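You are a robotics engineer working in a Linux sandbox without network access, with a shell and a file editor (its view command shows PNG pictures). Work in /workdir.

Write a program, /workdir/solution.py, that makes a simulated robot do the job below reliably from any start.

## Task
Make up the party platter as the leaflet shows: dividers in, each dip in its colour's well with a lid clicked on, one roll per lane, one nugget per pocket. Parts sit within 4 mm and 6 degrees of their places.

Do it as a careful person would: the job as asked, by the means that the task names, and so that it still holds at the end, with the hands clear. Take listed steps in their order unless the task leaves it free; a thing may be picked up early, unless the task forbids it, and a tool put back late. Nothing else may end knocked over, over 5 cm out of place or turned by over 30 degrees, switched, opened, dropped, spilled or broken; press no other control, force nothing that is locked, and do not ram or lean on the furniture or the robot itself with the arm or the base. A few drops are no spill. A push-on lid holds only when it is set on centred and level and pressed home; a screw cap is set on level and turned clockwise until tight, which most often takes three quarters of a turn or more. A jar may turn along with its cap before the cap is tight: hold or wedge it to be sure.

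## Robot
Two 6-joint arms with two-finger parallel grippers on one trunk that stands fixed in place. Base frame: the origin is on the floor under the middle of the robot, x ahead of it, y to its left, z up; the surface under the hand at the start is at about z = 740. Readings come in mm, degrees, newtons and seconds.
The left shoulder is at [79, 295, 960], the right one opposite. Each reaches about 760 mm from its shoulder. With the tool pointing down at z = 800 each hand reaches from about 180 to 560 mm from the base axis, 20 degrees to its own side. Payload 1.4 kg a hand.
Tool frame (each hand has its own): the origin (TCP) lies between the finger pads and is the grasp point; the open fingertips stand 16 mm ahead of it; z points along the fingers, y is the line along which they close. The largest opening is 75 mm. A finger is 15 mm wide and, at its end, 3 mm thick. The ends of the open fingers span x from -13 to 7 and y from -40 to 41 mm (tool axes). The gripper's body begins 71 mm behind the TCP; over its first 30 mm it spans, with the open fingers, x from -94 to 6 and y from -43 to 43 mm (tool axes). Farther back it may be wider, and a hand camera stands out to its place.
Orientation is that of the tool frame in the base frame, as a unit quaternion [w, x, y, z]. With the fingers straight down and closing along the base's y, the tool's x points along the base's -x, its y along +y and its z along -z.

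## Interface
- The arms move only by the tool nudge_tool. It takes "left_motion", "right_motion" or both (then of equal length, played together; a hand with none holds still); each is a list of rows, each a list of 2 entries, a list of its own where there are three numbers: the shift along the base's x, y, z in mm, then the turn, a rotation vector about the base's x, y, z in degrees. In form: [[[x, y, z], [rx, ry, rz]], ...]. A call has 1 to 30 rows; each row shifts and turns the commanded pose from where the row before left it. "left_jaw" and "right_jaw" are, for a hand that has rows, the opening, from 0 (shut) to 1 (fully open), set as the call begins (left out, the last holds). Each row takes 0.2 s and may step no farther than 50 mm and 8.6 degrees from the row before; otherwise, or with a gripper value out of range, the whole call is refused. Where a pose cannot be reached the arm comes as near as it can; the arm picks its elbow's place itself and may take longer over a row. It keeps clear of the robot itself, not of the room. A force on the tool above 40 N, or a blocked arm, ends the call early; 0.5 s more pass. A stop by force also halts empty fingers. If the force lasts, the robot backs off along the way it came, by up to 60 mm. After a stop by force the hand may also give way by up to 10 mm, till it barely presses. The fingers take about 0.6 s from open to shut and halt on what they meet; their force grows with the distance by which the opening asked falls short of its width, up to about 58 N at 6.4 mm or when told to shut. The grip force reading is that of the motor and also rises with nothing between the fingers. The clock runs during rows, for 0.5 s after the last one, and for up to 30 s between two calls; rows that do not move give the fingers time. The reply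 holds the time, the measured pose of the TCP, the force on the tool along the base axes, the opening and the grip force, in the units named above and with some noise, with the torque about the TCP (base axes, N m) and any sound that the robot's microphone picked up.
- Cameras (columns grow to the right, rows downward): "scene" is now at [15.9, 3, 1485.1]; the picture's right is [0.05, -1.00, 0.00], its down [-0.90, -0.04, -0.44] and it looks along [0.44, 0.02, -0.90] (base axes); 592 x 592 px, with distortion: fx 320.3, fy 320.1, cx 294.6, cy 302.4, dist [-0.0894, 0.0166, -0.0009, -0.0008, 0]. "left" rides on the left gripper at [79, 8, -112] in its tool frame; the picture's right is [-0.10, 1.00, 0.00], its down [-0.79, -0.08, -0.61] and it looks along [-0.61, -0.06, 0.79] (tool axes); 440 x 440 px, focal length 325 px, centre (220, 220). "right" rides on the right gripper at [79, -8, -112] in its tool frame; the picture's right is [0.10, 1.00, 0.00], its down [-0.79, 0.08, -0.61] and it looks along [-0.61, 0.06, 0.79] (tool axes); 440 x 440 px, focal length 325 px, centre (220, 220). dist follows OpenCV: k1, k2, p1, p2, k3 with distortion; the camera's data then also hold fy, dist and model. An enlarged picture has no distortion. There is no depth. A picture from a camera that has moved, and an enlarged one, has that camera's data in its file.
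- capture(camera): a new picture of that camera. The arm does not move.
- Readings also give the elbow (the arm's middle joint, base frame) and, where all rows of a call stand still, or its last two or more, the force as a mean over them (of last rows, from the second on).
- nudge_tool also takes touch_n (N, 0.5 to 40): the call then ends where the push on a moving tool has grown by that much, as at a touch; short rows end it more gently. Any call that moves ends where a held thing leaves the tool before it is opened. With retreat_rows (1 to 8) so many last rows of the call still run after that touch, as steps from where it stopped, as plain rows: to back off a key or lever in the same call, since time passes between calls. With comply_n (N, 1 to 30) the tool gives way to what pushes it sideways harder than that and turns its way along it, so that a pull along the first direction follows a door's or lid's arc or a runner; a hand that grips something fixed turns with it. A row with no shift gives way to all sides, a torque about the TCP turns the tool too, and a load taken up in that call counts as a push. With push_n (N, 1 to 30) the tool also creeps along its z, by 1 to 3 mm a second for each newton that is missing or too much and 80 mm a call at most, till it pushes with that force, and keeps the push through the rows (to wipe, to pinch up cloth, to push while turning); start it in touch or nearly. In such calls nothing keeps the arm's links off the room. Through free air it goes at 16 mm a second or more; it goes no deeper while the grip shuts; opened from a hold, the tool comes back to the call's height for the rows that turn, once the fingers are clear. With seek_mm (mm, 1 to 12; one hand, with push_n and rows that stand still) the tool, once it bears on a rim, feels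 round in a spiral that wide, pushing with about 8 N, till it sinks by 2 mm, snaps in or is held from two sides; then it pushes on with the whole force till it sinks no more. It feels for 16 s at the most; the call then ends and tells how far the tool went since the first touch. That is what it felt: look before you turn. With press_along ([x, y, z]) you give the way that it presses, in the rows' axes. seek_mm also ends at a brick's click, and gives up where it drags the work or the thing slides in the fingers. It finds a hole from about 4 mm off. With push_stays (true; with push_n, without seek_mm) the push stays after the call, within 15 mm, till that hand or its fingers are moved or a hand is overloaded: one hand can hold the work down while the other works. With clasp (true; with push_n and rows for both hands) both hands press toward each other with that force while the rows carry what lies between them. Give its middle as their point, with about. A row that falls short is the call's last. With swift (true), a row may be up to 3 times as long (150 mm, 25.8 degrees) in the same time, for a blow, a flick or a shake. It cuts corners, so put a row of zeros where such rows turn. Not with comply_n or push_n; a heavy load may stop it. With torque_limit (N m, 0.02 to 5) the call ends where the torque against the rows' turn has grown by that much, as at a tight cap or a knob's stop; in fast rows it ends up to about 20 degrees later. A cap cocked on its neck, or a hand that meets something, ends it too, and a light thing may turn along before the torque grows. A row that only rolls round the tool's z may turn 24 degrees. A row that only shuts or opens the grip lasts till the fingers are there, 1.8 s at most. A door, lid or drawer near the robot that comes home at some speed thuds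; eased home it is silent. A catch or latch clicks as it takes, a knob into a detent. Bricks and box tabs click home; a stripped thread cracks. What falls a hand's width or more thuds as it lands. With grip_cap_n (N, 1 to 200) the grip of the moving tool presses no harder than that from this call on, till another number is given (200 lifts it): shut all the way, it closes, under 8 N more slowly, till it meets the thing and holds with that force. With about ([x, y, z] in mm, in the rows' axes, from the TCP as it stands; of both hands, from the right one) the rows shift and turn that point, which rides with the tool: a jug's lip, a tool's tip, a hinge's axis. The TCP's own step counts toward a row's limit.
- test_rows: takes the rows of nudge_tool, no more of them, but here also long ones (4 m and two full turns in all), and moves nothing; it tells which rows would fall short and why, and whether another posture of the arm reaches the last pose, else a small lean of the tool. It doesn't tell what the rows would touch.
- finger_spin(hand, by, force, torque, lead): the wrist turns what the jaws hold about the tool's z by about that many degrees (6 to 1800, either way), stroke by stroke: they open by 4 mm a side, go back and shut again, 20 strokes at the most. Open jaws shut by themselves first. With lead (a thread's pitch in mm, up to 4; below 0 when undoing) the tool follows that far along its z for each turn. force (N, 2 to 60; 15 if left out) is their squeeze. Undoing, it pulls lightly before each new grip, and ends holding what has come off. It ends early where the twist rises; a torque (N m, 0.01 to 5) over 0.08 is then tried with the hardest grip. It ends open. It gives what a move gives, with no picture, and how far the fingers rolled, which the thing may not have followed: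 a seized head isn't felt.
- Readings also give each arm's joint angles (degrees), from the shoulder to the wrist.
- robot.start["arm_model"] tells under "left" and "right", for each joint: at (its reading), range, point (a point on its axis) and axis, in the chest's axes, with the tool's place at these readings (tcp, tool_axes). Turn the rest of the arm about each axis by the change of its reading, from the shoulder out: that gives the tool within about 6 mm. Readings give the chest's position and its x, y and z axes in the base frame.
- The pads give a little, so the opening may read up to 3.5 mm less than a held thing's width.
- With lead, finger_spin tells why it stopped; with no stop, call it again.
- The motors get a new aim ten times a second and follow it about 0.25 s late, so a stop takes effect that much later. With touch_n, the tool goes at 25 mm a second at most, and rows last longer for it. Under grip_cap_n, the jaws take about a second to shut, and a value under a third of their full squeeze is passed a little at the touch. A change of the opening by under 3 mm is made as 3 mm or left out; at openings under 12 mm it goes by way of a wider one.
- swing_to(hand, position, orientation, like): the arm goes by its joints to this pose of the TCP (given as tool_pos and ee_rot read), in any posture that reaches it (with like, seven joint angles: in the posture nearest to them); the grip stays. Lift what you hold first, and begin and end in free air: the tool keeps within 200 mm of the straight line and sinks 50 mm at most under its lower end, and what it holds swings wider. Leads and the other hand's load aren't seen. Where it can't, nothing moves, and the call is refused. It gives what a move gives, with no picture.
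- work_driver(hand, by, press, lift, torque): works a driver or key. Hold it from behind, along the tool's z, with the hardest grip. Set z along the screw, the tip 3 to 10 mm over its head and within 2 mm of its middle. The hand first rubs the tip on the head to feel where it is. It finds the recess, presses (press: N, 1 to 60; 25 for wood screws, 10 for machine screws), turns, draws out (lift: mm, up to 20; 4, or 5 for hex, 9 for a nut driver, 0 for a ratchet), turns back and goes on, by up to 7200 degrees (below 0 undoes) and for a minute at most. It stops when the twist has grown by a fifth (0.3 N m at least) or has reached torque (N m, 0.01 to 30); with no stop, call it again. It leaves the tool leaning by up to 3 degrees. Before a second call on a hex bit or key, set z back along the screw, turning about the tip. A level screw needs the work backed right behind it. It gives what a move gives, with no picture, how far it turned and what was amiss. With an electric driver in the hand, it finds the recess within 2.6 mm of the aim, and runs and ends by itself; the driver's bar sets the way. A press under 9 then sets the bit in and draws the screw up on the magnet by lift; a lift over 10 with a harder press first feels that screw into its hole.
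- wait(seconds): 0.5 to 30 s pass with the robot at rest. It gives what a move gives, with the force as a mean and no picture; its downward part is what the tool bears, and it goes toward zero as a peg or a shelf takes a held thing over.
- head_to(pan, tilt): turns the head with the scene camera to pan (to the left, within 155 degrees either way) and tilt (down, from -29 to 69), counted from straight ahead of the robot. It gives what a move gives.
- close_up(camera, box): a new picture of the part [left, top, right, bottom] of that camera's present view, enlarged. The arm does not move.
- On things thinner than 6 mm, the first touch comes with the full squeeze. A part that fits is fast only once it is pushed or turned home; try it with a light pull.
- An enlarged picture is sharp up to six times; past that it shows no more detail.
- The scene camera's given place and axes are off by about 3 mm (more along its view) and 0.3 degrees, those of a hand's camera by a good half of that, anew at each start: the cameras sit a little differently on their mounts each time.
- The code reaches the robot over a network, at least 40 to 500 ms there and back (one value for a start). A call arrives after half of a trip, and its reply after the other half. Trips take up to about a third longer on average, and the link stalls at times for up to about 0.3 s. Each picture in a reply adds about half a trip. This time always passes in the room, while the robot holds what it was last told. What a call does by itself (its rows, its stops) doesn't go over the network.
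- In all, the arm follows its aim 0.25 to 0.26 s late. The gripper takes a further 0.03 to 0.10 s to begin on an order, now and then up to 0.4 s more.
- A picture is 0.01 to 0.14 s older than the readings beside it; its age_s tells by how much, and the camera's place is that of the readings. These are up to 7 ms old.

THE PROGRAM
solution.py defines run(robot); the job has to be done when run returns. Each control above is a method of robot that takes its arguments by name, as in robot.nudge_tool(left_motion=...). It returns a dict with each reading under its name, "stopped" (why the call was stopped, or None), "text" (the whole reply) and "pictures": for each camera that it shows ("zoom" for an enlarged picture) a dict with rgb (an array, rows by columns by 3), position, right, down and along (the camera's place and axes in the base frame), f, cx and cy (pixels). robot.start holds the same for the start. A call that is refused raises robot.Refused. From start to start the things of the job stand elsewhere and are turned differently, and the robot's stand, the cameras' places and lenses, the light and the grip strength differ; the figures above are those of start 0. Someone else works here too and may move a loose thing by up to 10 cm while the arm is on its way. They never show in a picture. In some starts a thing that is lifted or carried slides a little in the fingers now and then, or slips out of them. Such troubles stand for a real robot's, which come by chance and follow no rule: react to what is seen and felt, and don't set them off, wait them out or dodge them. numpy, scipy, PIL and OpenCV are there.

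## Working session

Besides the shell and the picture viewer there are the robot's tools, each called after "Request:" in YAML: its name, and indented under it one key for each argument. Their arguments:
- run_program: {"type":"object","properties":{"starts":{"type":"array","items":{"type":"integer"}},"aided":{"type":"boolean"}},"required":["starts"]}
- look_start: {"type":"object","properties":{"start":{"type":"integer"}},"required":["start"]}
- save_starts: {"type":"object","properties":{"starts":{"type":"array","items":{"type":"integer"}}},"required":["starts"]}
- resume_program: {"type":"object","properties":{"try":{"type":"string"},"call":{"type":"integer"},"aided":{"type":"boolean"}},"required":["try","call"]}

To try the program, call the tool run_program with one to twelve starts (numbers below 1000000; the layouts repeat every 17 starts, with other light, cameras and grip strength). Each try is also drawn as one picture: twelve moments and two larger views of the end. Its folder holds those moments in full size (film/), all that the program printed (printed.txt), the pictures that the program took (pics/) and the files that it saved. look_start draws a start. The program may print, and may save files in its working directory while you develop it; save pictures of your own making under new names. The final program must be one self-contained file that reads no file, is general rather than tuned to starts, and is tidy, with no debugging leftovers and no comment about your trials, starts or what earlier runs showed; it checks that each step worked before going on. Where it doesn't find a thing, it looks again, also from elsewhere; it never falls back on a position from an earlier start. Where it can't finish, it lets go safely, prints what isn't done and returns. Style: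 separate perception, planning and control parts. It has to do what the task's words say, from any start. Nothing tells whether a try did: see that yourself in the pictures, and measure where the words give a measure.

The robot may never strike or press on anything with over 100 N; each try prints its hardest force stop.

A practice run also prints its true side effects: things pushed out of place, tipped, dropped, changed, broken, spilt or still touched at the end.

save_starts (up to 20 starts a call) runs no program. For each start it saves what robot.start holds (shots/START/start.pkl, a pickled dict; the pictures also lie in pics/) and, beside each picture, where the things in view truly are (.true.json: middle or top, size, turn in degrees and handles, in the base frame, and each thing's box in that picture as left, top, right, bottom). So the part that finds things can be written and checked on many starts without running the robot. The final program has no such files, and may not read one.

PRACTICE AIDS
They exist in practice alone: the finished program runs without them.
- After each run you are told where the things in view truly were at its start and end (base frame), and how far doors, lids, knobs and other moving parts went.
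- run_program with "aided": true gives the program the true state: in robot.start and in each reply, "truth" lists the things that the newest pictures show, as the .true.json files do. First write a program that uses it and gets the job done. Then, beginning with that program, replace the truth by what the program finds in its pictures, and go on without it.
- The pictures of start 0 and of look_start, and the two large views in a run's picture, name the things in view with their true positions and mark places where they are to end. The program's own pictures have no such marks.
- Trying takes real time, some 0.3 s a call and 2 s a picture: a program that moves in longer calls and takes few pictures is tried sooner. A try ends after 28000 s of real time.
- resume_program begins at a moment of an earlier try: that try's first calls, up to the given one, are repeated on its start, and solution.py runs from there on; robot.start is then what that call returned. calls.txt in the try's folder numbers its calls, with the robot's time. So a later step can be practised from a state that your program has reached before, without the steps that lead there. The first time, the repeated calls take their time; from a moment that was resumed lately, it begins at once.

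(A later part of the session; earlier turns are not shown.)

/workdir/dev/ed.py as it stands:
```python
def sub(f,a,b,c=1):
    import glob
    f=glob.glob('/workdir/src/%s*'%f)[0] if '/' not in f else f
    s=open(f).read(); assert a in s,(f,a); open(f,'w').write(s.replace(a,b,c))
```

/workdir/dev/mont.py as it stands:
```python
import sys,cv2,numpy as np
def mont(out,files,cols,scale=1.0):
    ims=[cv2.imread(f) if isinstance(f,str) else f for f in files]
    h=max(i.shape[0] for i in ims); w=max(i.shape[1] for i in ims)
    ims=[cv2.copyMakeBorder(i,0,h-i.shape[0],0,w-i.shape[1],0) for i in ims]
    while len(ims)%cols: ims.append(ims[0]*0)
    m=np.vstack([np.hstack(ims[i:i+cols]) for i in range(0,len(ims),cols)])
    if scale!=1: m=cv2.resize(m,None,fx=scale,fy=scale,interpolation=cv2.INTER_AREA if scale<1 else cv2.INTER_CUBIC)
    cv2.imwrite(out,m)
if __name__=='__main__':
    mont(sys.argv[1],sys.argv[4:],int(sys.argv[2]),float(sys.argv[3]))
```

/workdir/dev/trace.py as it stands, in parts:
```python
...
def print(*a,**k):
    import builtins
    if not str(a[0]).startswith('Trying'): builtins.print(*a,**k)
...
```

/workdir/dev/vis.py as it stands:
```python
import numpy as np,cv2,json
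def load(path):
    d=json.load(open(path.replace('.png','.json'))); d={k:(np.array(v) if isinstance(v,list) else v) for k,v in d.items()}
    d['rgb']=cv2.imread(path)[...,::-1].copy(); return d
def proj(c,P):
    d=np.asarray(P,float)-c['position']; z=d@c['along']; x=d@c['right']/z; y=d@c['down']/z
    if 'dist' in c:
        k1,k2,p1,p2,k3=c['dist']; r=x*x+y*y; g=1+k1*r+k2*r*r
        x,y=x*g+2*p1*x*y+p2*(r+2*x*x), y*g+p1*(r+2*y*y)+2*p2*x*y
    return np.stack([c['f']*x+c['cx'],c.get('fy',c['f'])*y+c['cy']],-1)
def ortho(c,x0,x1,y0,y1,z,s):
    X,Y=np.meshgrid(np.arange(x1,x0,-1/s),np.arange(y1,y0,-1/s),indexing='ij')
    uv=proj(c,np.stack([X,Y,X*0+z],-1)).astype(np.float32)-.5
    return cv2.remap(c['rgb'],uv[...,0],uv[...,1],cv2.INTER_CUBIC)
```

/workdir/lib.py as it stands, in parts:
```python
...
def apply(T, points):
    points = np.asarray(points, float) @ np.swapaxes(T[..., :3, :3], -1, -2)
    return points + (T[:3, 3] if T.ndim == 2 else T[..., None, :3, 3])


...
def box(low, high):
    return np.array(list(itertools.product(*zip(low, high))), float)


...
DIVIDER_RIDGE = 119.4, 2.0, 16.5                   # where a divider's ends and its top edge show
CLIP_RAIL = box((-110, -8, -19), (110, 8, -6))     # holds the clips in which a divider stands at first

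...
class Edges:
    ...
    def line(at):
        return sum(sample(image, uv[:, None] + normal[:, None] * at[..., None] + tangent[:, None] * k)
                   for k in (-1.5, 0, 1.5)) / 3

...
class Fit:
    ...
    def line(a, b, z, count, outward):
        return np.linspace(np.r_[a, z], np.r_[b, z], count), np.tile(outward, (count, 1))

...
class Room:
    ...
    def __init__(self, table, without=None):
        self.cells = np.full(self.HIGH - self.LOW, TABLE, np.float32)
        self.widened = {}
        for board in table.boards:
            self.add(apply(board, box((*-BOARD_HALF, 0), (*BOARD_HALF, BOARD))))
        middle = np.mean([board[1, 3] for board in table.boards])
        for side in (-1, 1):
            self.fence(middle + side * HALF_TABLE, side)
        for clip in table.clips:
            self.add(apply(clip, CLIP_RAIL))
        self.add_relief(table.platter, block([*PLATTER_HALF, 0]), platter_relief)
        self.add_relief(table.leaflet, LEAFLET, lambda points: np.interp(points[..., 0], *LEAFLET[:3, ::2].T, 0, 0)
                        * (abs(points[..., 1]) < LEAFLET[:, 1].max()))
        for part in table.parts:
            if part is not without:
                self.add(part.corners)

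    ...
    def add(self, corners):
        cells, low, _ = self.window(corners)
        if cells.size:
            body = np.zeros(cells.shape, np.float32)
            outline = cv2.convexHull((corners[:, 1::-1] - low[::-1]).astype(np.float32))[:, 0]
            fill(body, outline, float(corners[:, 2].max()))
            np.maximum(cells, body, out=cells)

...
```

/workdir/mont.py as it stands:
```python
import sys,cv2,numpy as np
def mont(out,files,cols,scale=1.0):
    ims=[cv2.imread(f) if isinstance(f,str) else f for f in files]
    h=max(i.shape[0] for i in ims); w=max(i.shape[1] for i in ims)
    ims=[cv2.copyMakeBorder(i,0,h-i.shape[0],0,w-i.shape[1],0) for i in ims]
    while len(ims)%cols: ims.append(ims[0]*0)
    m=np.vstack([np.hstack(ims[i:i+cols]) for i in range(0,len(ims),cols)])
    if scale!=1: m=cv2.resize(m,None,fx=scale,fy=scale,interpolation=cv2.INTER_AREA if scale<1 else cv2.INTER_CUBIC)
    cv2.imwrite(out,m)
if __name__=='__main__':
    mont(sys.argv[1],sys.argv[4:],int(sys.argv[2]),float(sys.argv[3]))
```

View /workdir/tmp/a.png

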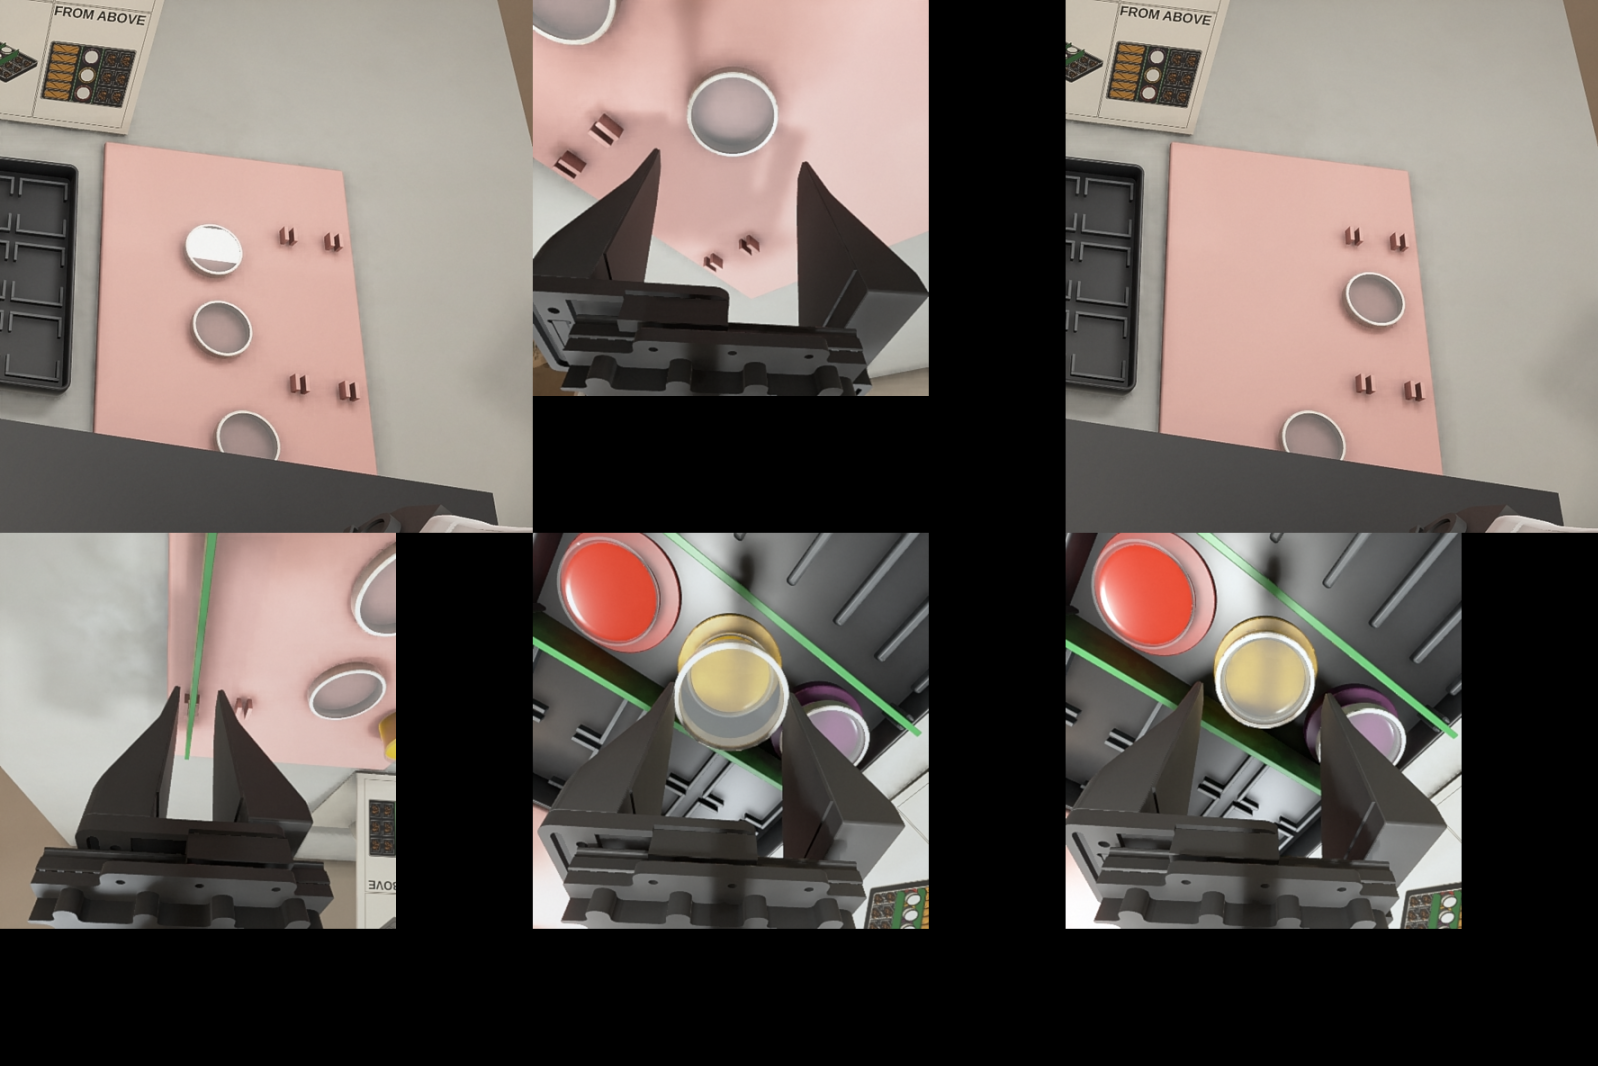

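```bash
cd /workdir/dev; python3 - <<'E'
import numpy as np,cv2
from vis import *
out=[]
for f,c0,c1 in(('065_start1025/pics/225_zoom.png',(345,-343),(345,-389)),):
    c=load('/workdir/runs/'+f)
    for z in(748,761):
        s=4; x0,x1,y0,y1=235,455,-415,-320
        im=ortho(c,x0,x1,y0,y1,z,s).copy()
        for cx,cy in(c0,c1):
            for d in range(-100,101,10):
                p=(int((y1-cy)*s),int((x1-cx-d)*s)); cv2.line(im,(p[0]-8*s,p[1]),(p[0]-8*s-(14 if d%50==0 else 6),p[1]),(0,0,255),1); cv2.line(im,(p[0]+8*s,p[1]),(p[0]+8*s+6,p[1]),(0,0,255),1)
        out.append(im)
cv2.imwrite('/workdir/tmp/a.png',np.hstack(out)[...,::-1])
E
```

```text
(no output)
```

View /workdir/tmp/a.png

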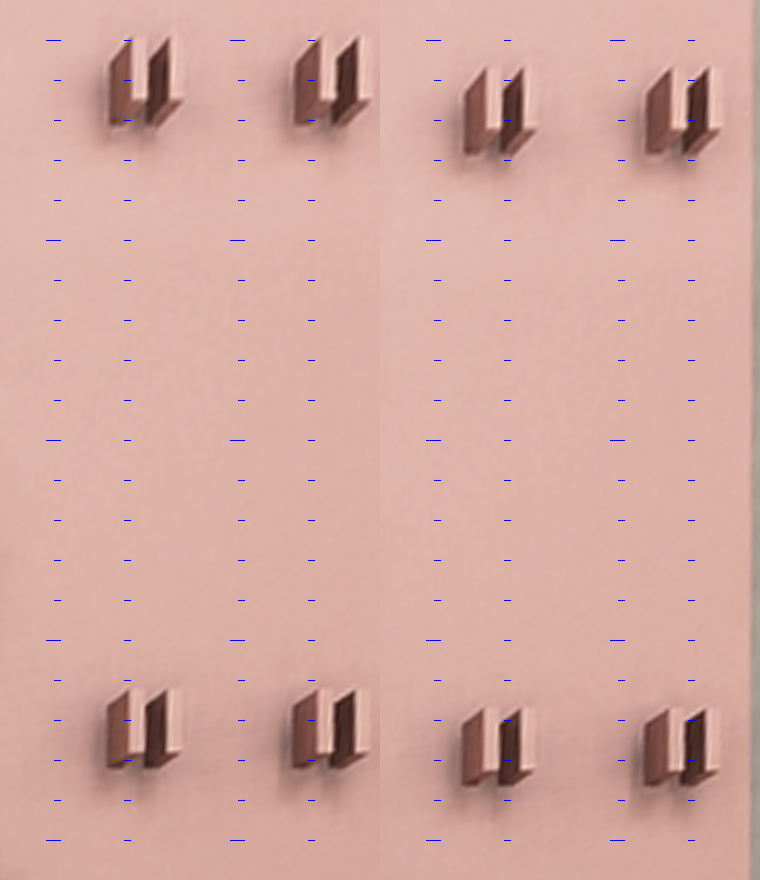

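```bash
cd /workdir; python3 - <<'E'
import sys; sys.path[:0]=['dev']
from ed import *
sub('30','CLIP_RAIL = box((-110, -8, -19), (110, 8, -6))     # holds the clips in which a divider stands at first',
'CLIPS = [box((x - 13, -8, -19), (x + 13, 8, -6)) for x in (-81, 81)]     # in which a divider stands at first')
sub('70','''        for clip in table.clips:
            self.add(apply(clip, CLIP_RAIL))''','''        for pair, clip in itertools.product(table.clips, CLIPS):
            self.add(apply(pair, clip))''')
E
python3 - <<'E'
import glob,re
d='/workdir/runs/065_start1024'
f=sorted(glob.glob(d+'/pics/*.png'),key=lambda x:int(re.findall(r'(\d+)_\w+.png',x)[0]))
print(' '.join(x.split('/')[-1][:-4] for x in f[58:125]))
L=[l.split() for l in open(d+'/calls.txt')]
print(' '.join('%s:%s'%(w[0],w[3][:2]) for w in L if w[3]!='nudge_tool' and 320<int(w[0])<620))
E
```

```text
293_right 302_right 323_right 334_right 344_right 363_zoom 364_zoom 365_zoom 367_left 381_left 391_left 394_left 406_left 417_left 419_left 431_left 442_left 445_left 460_left 462_zoom 463_zoom 464_zoom 466_left 468_left 470_left 472_left 474_left 478_right 481_left 484_right 487_right 503_zoom 504_zoom 505_zoom 507_left 518_left 529_left 531_left 534_left 548_left 558_left 560_left 575_left 585_left 587_zoom 588_zoom 589_zoom 591_left 604_left 616_left 620_right 632_right 643_right 646_left 659_left 671_left 673_left 685_left 697_left 701_left 713_left 725_left 730_right 743_right 753_right 758_left 772_left
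333:ca 343:ca 345:ca 357:ca 367:ca 369:ca 381:ca 391:ca 394:ca 408:ca 410:cl 411:cl 412:cl 414:ca 416:ca 418:ca 420:ca 422:ca 425:ca 428:ca 431:ca 434:ca 449:cl 450:cl 451:cl 453:ca 464:ca 474:ca 476:ca 479:ca 492:ca 502:ca 504:ca 518:ca 528:ca 530:cl 531:cl 532:cl 534:ca 546:ca 558:ca 562:ca 574:ca 584:ca 587:ca 600:ca 611:ca 613:ca
```

```bash
cd /workdir/dev; python3 - <<'E'
from mont import mont
d='/workdir/runs/065_start1024/pics/'
mont('/workdir/tmp/a.png',[d+x+'.png' for x in('445_left','460_left','463_zoom','487_right','504_zoom','507_left','518_left','529_left','531_left','534_left','575_left','588_zoom')],4,0.75)
E
sed -n '394,410p;434,480p' ../runs/065_start1024/calls.txt | sed 's/ s nudge_tool//' | tr '\n' ';'
```

```text
394 856.9 s capture;395 859.2;396 861.2;397 862.7;398 863.9;399 866.0;400 867.4;401 868.9;402 870.4;403 874.0;404 877.0;405 883.7;406 887.4;407 890.0;408 890.1 s capture;409 896.3;410 896.4 s close_up;434 966.0 s capture;435 969.5;436 971.7;437 973.2;438 974.4;439 976.5;440 977.9;441 979.3;442 980.8;443 982.0;444 985.6;445 987.4;446 990.6;447 997.4;448 999.4;449 999.5 s close_up;450 999.8 s close_up;451 1000.0 s close_up;452 1007.2;453 1007.4 s capture;454 1010.9;455 1012.9;456 1014.4;457 1015.7;458 1017.8;459 1019.4;460 1020.8;461 1023.9;462 1027.1;463 1029.6;464 1029.8 s capture;465 1032.3;466 1034.4;467 1035.8;468 1037.0;469 1038.5;470 1039.9;471 1041.2;472 1043.2;473 1047.2;474 1047.4 s capture;475 1054.3;476 1054.4 s capture;477 1061.6;478 1064.5;479 1064.6 s capture;480 1069.0;
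```

```bash
cd /workdir; ls; wc -l src/*; diff -r src tmp/src_064
```

```text
build.sh
dev
lib.py
mont.py
out.txt
pics
runs
shots
solution.py
src
start0
tmp
   142 src/10_geometry.py
   110 src/20_robot.py
   135 src/30_parts.py
   267 src/40_views.py
   159 src/50_platter.py
   219 src/55_sight.py
    54 src/57_furniture.py
   289 src/60_table.py
    44 src/65_cameras.py
   158 src/70_room.py
   319 src/75_moves.py
   149 src/80_arm.py
   315 src/85_handling.py
   224 src/90_job.py
  2584 total
diff -r src/30_parts.py tmp/src_064/30_parts.py
92c92
< CLIPS = [box((x - 13, -8, -19), (x + 13, 8, -6)) for x in (-81, 81)]     # in which a divider stands at first
---
> CLIP_RAIL = box((-110, -8, -19), (110, 8, -6))     # holds the clips in which a divider stands at first
diff -r src/70_room.py tmp/src_064/70_room.py
66,67c66,67
<         for pair, clip in itertools.product(table.clips, CLIPS):
<             self.add(apply(pair, clip))
---
>         for clip in table.clips:
>             self.add(apply(clip, CLIP_RAIL))
```

View /workdir/tmp/a.png

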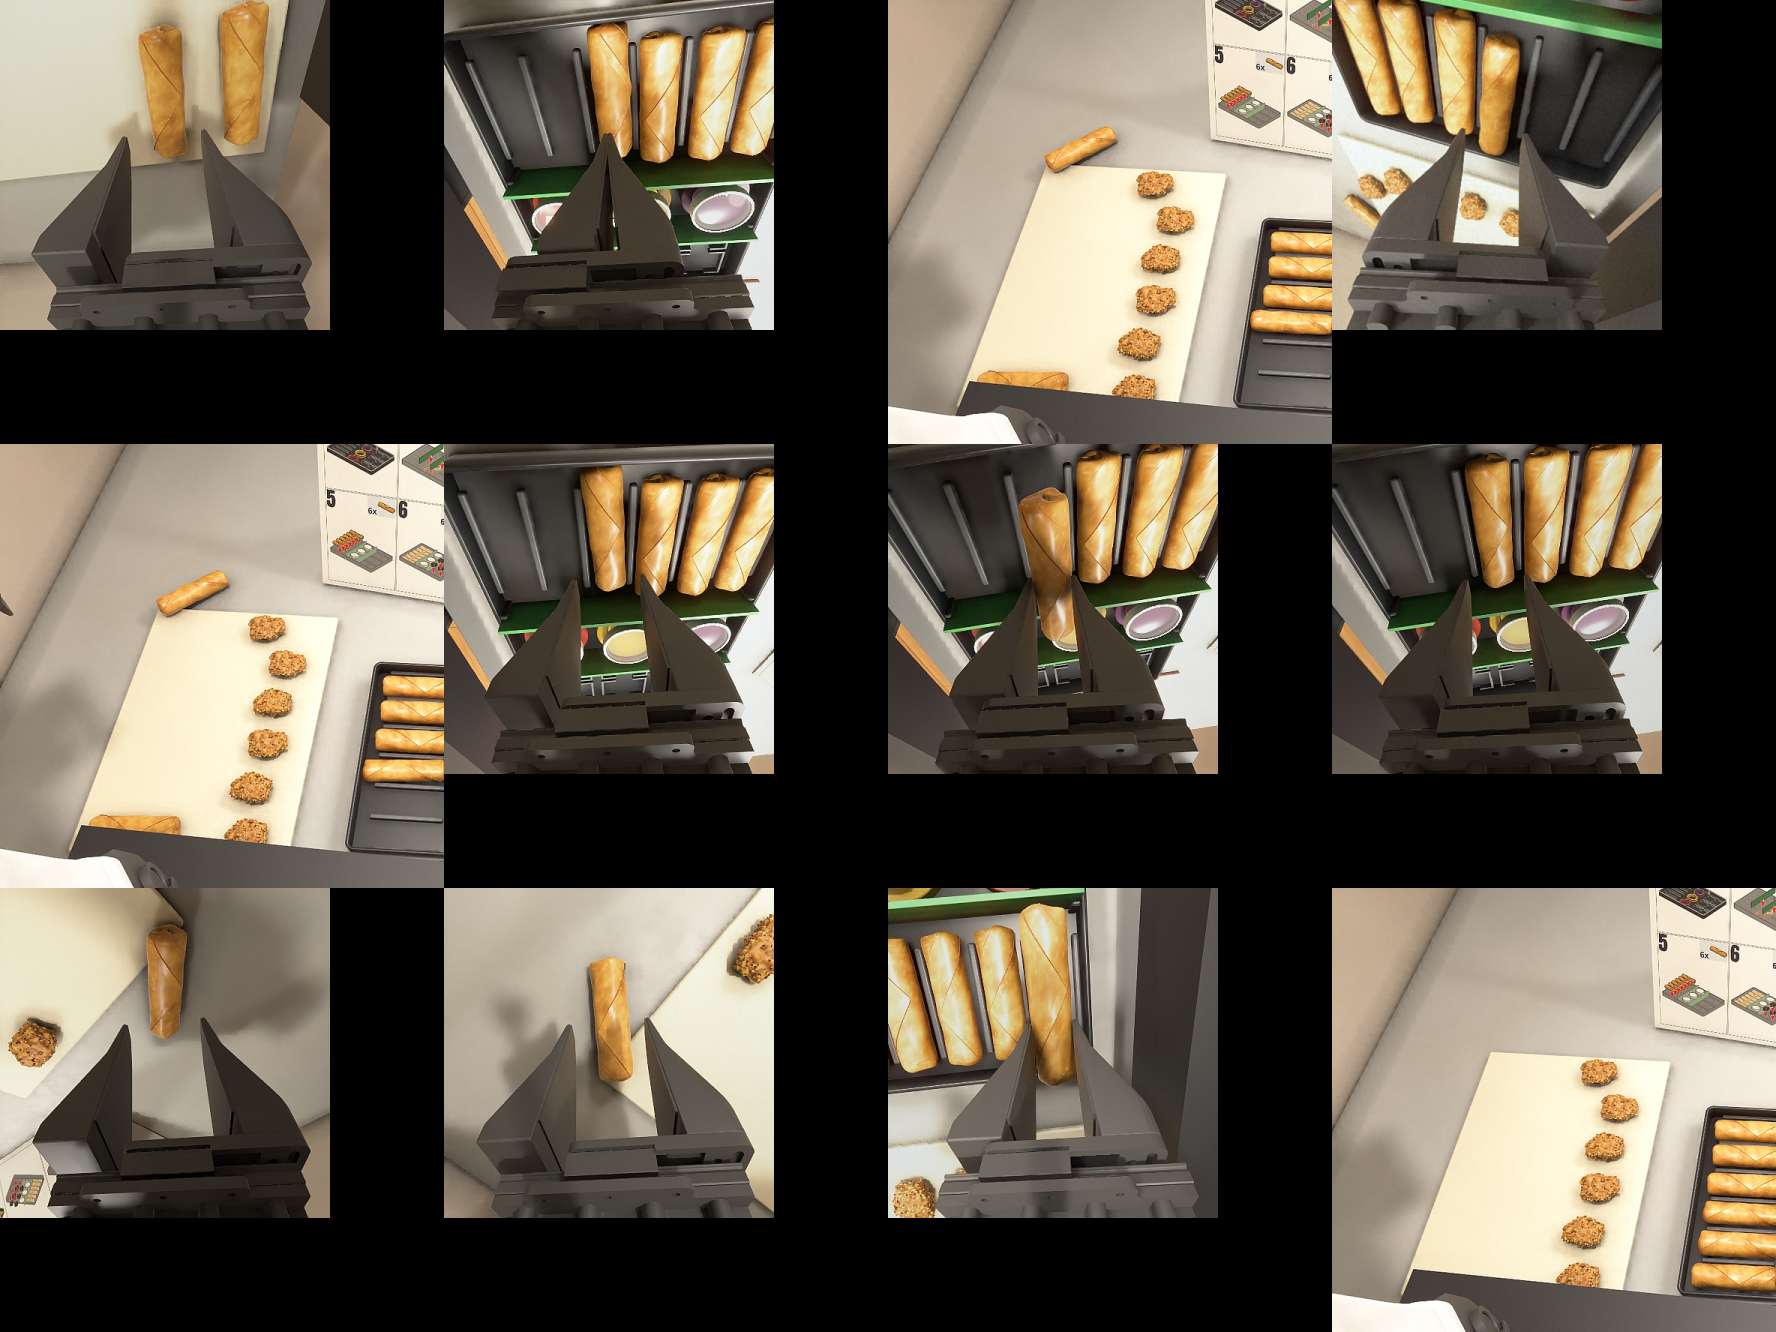

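```bash
cd /workdir; cat runs/065_start1024/printed.txt; sed -n 380,500p runs/065_start1024/calls.txt | cut -c1-260
```

```text
Trying anew: the left arm was stopped: stopped in row 13 (left hand): the held thing left the tool; the commanded pose is now the measured one
Trying anew: the fingers missed the roll
The platter is made up.
380 827.1 s nudge_tool
381 827.3 s capture
382 829.7 s nudge_tool
383 831.7 s nudge_tool
384 833.1 s nudge_tool
385 834.4 s nudge_tool
386 836.4 s nudge_tool
387 837.7 s nudge_tool
388 838.9 s nudge_tool
389 841.0 s nudge_tool
390 844.8 s nudge_tool
391 845.0 s capture
392 852.4 s nudge_tool
393 856.8 s nudge_tool
394 856.9 s capture
395 859.2 s nudge_tool
396 861.2 s nudge_tool
397 862.7 s nudge_tool
398 863.9 s nudge_tool
399 866.0 s nudge_tool
400 867.4 s nudge_tool
401 868.9 s nudge_tool
402 870.4 s nudge_tool
403 874.0 s nudge_tool
404 877.0 s nudge_tool
405 883.7 s nudge_tool
406 887.4 s nudge_tool
407 890.0 s nudge_tool
408 890.1 s capture
409 896.3 s nudge_tool
410 896.4 s close_up
411 896.7 s close_up
412 896.9 s close_up
413 903.6 s nudge_tool
414 903.8 s capture
415 908.1 s nudge_tool
416 908.2 s capture
417 914.6 s nudge_tool
418 914.7 s capture
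419 918.7 s nudge_tool
420 918.8 s capture
421 923.8 s nudge_tool
422 923.9 s capture
423 928.6 s nudge_tool
424 933.5 s nudge_tool
425 933.6 s capture
426 939.0 s nudge_tool
427 943.5 s nudge_tool
428 943.7 s capture
429 948.7 s nudge_tool
430 952.8 s nudge_tool
431 953.1 s capture
432 964.8 s nudge_tool
433 965.8 s nudge_tool
434 966.0 s capture
435 969.5 s nudge_tool
436 971.7 s nudge_tool
437 973.2 s nudge_tool
438 974.4 s nudge_tool
439 976.5 s nudge_tool
440 977.9 s nudge_tool
441 979.3 s nudge_tool
442 980.8 s nudge_tool
443 982.0 s nudge_tool
444 985.6 s nudge_tool
445 987.4 s nudge_tool
446 990.6 s nudge_tool
447 997.4 s nudge_tool
448 999.4 s nudge_tool
449 999.5 s close_up
450 999.8 s close_up
451 1000.0 s close_up
452 1007.2 s nudge_tool
453 1007.4 s capture
454 1010.9 s nudge_tool
455 1012.9 s nudge_tool
456 1014.4 s nudge_tool
457 1015.7 s nudge_tool
458 1017.8 s nudge_tool
459 1019.4 s nudge_tool
460 1020.8 s nudge_tool
461 1023.9 s nudge_tool
462 1027.1 s nudge_tool
463 1029.6 s nudge_tool
464 1029.8 s capture
465 1032.3 s nudge_tool
466 1034.4 s nudge_tool
467 1035.8 s nudge_tool
468 1037.0 s nudge_tool
469 1038.5 s nudge_tool
470 1039.9 s nudge_tool
471 1041.2 s nudge_tool
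472 1043.2 s nudge_tool
473 1047.2 s nudge_tool
474 1047.4 s capture
475 1054.3 s nudge_tool
476 1054.4 s capture
477 1061.6 s nudge_tool
478 1064.5 s nudge_tool
479 1064.6 s capture
480 1069.0 s nudge_tool
481 1071.2 s nudge_tool
482 1072.7 s nudge_tool
483 1073.9 s nudge_tool
484 1076.0 s nudge_tool
485 1077.4 s nudge_tool
486 1078.8 s nudge_tool
487 1080.3 s nudge_tool
488 1083.7 s nudge_tool
489 1087.0 s nudge_tool
490 1093.6 s nudge_tool
491 1098.5 s nudge_tool
492 1098.6 s capture
493 1101.0 s nudge_tool
494 1103.1 s nudge_tool
495 1104.5 s nudge_tool
496 1105.8 s nudge_tool
497 1107.8 s nudge_tool
498 1109.2 s nudge_tool
499 1110.5 s nudge_tool
500 1112.3 s nudge_tool
```

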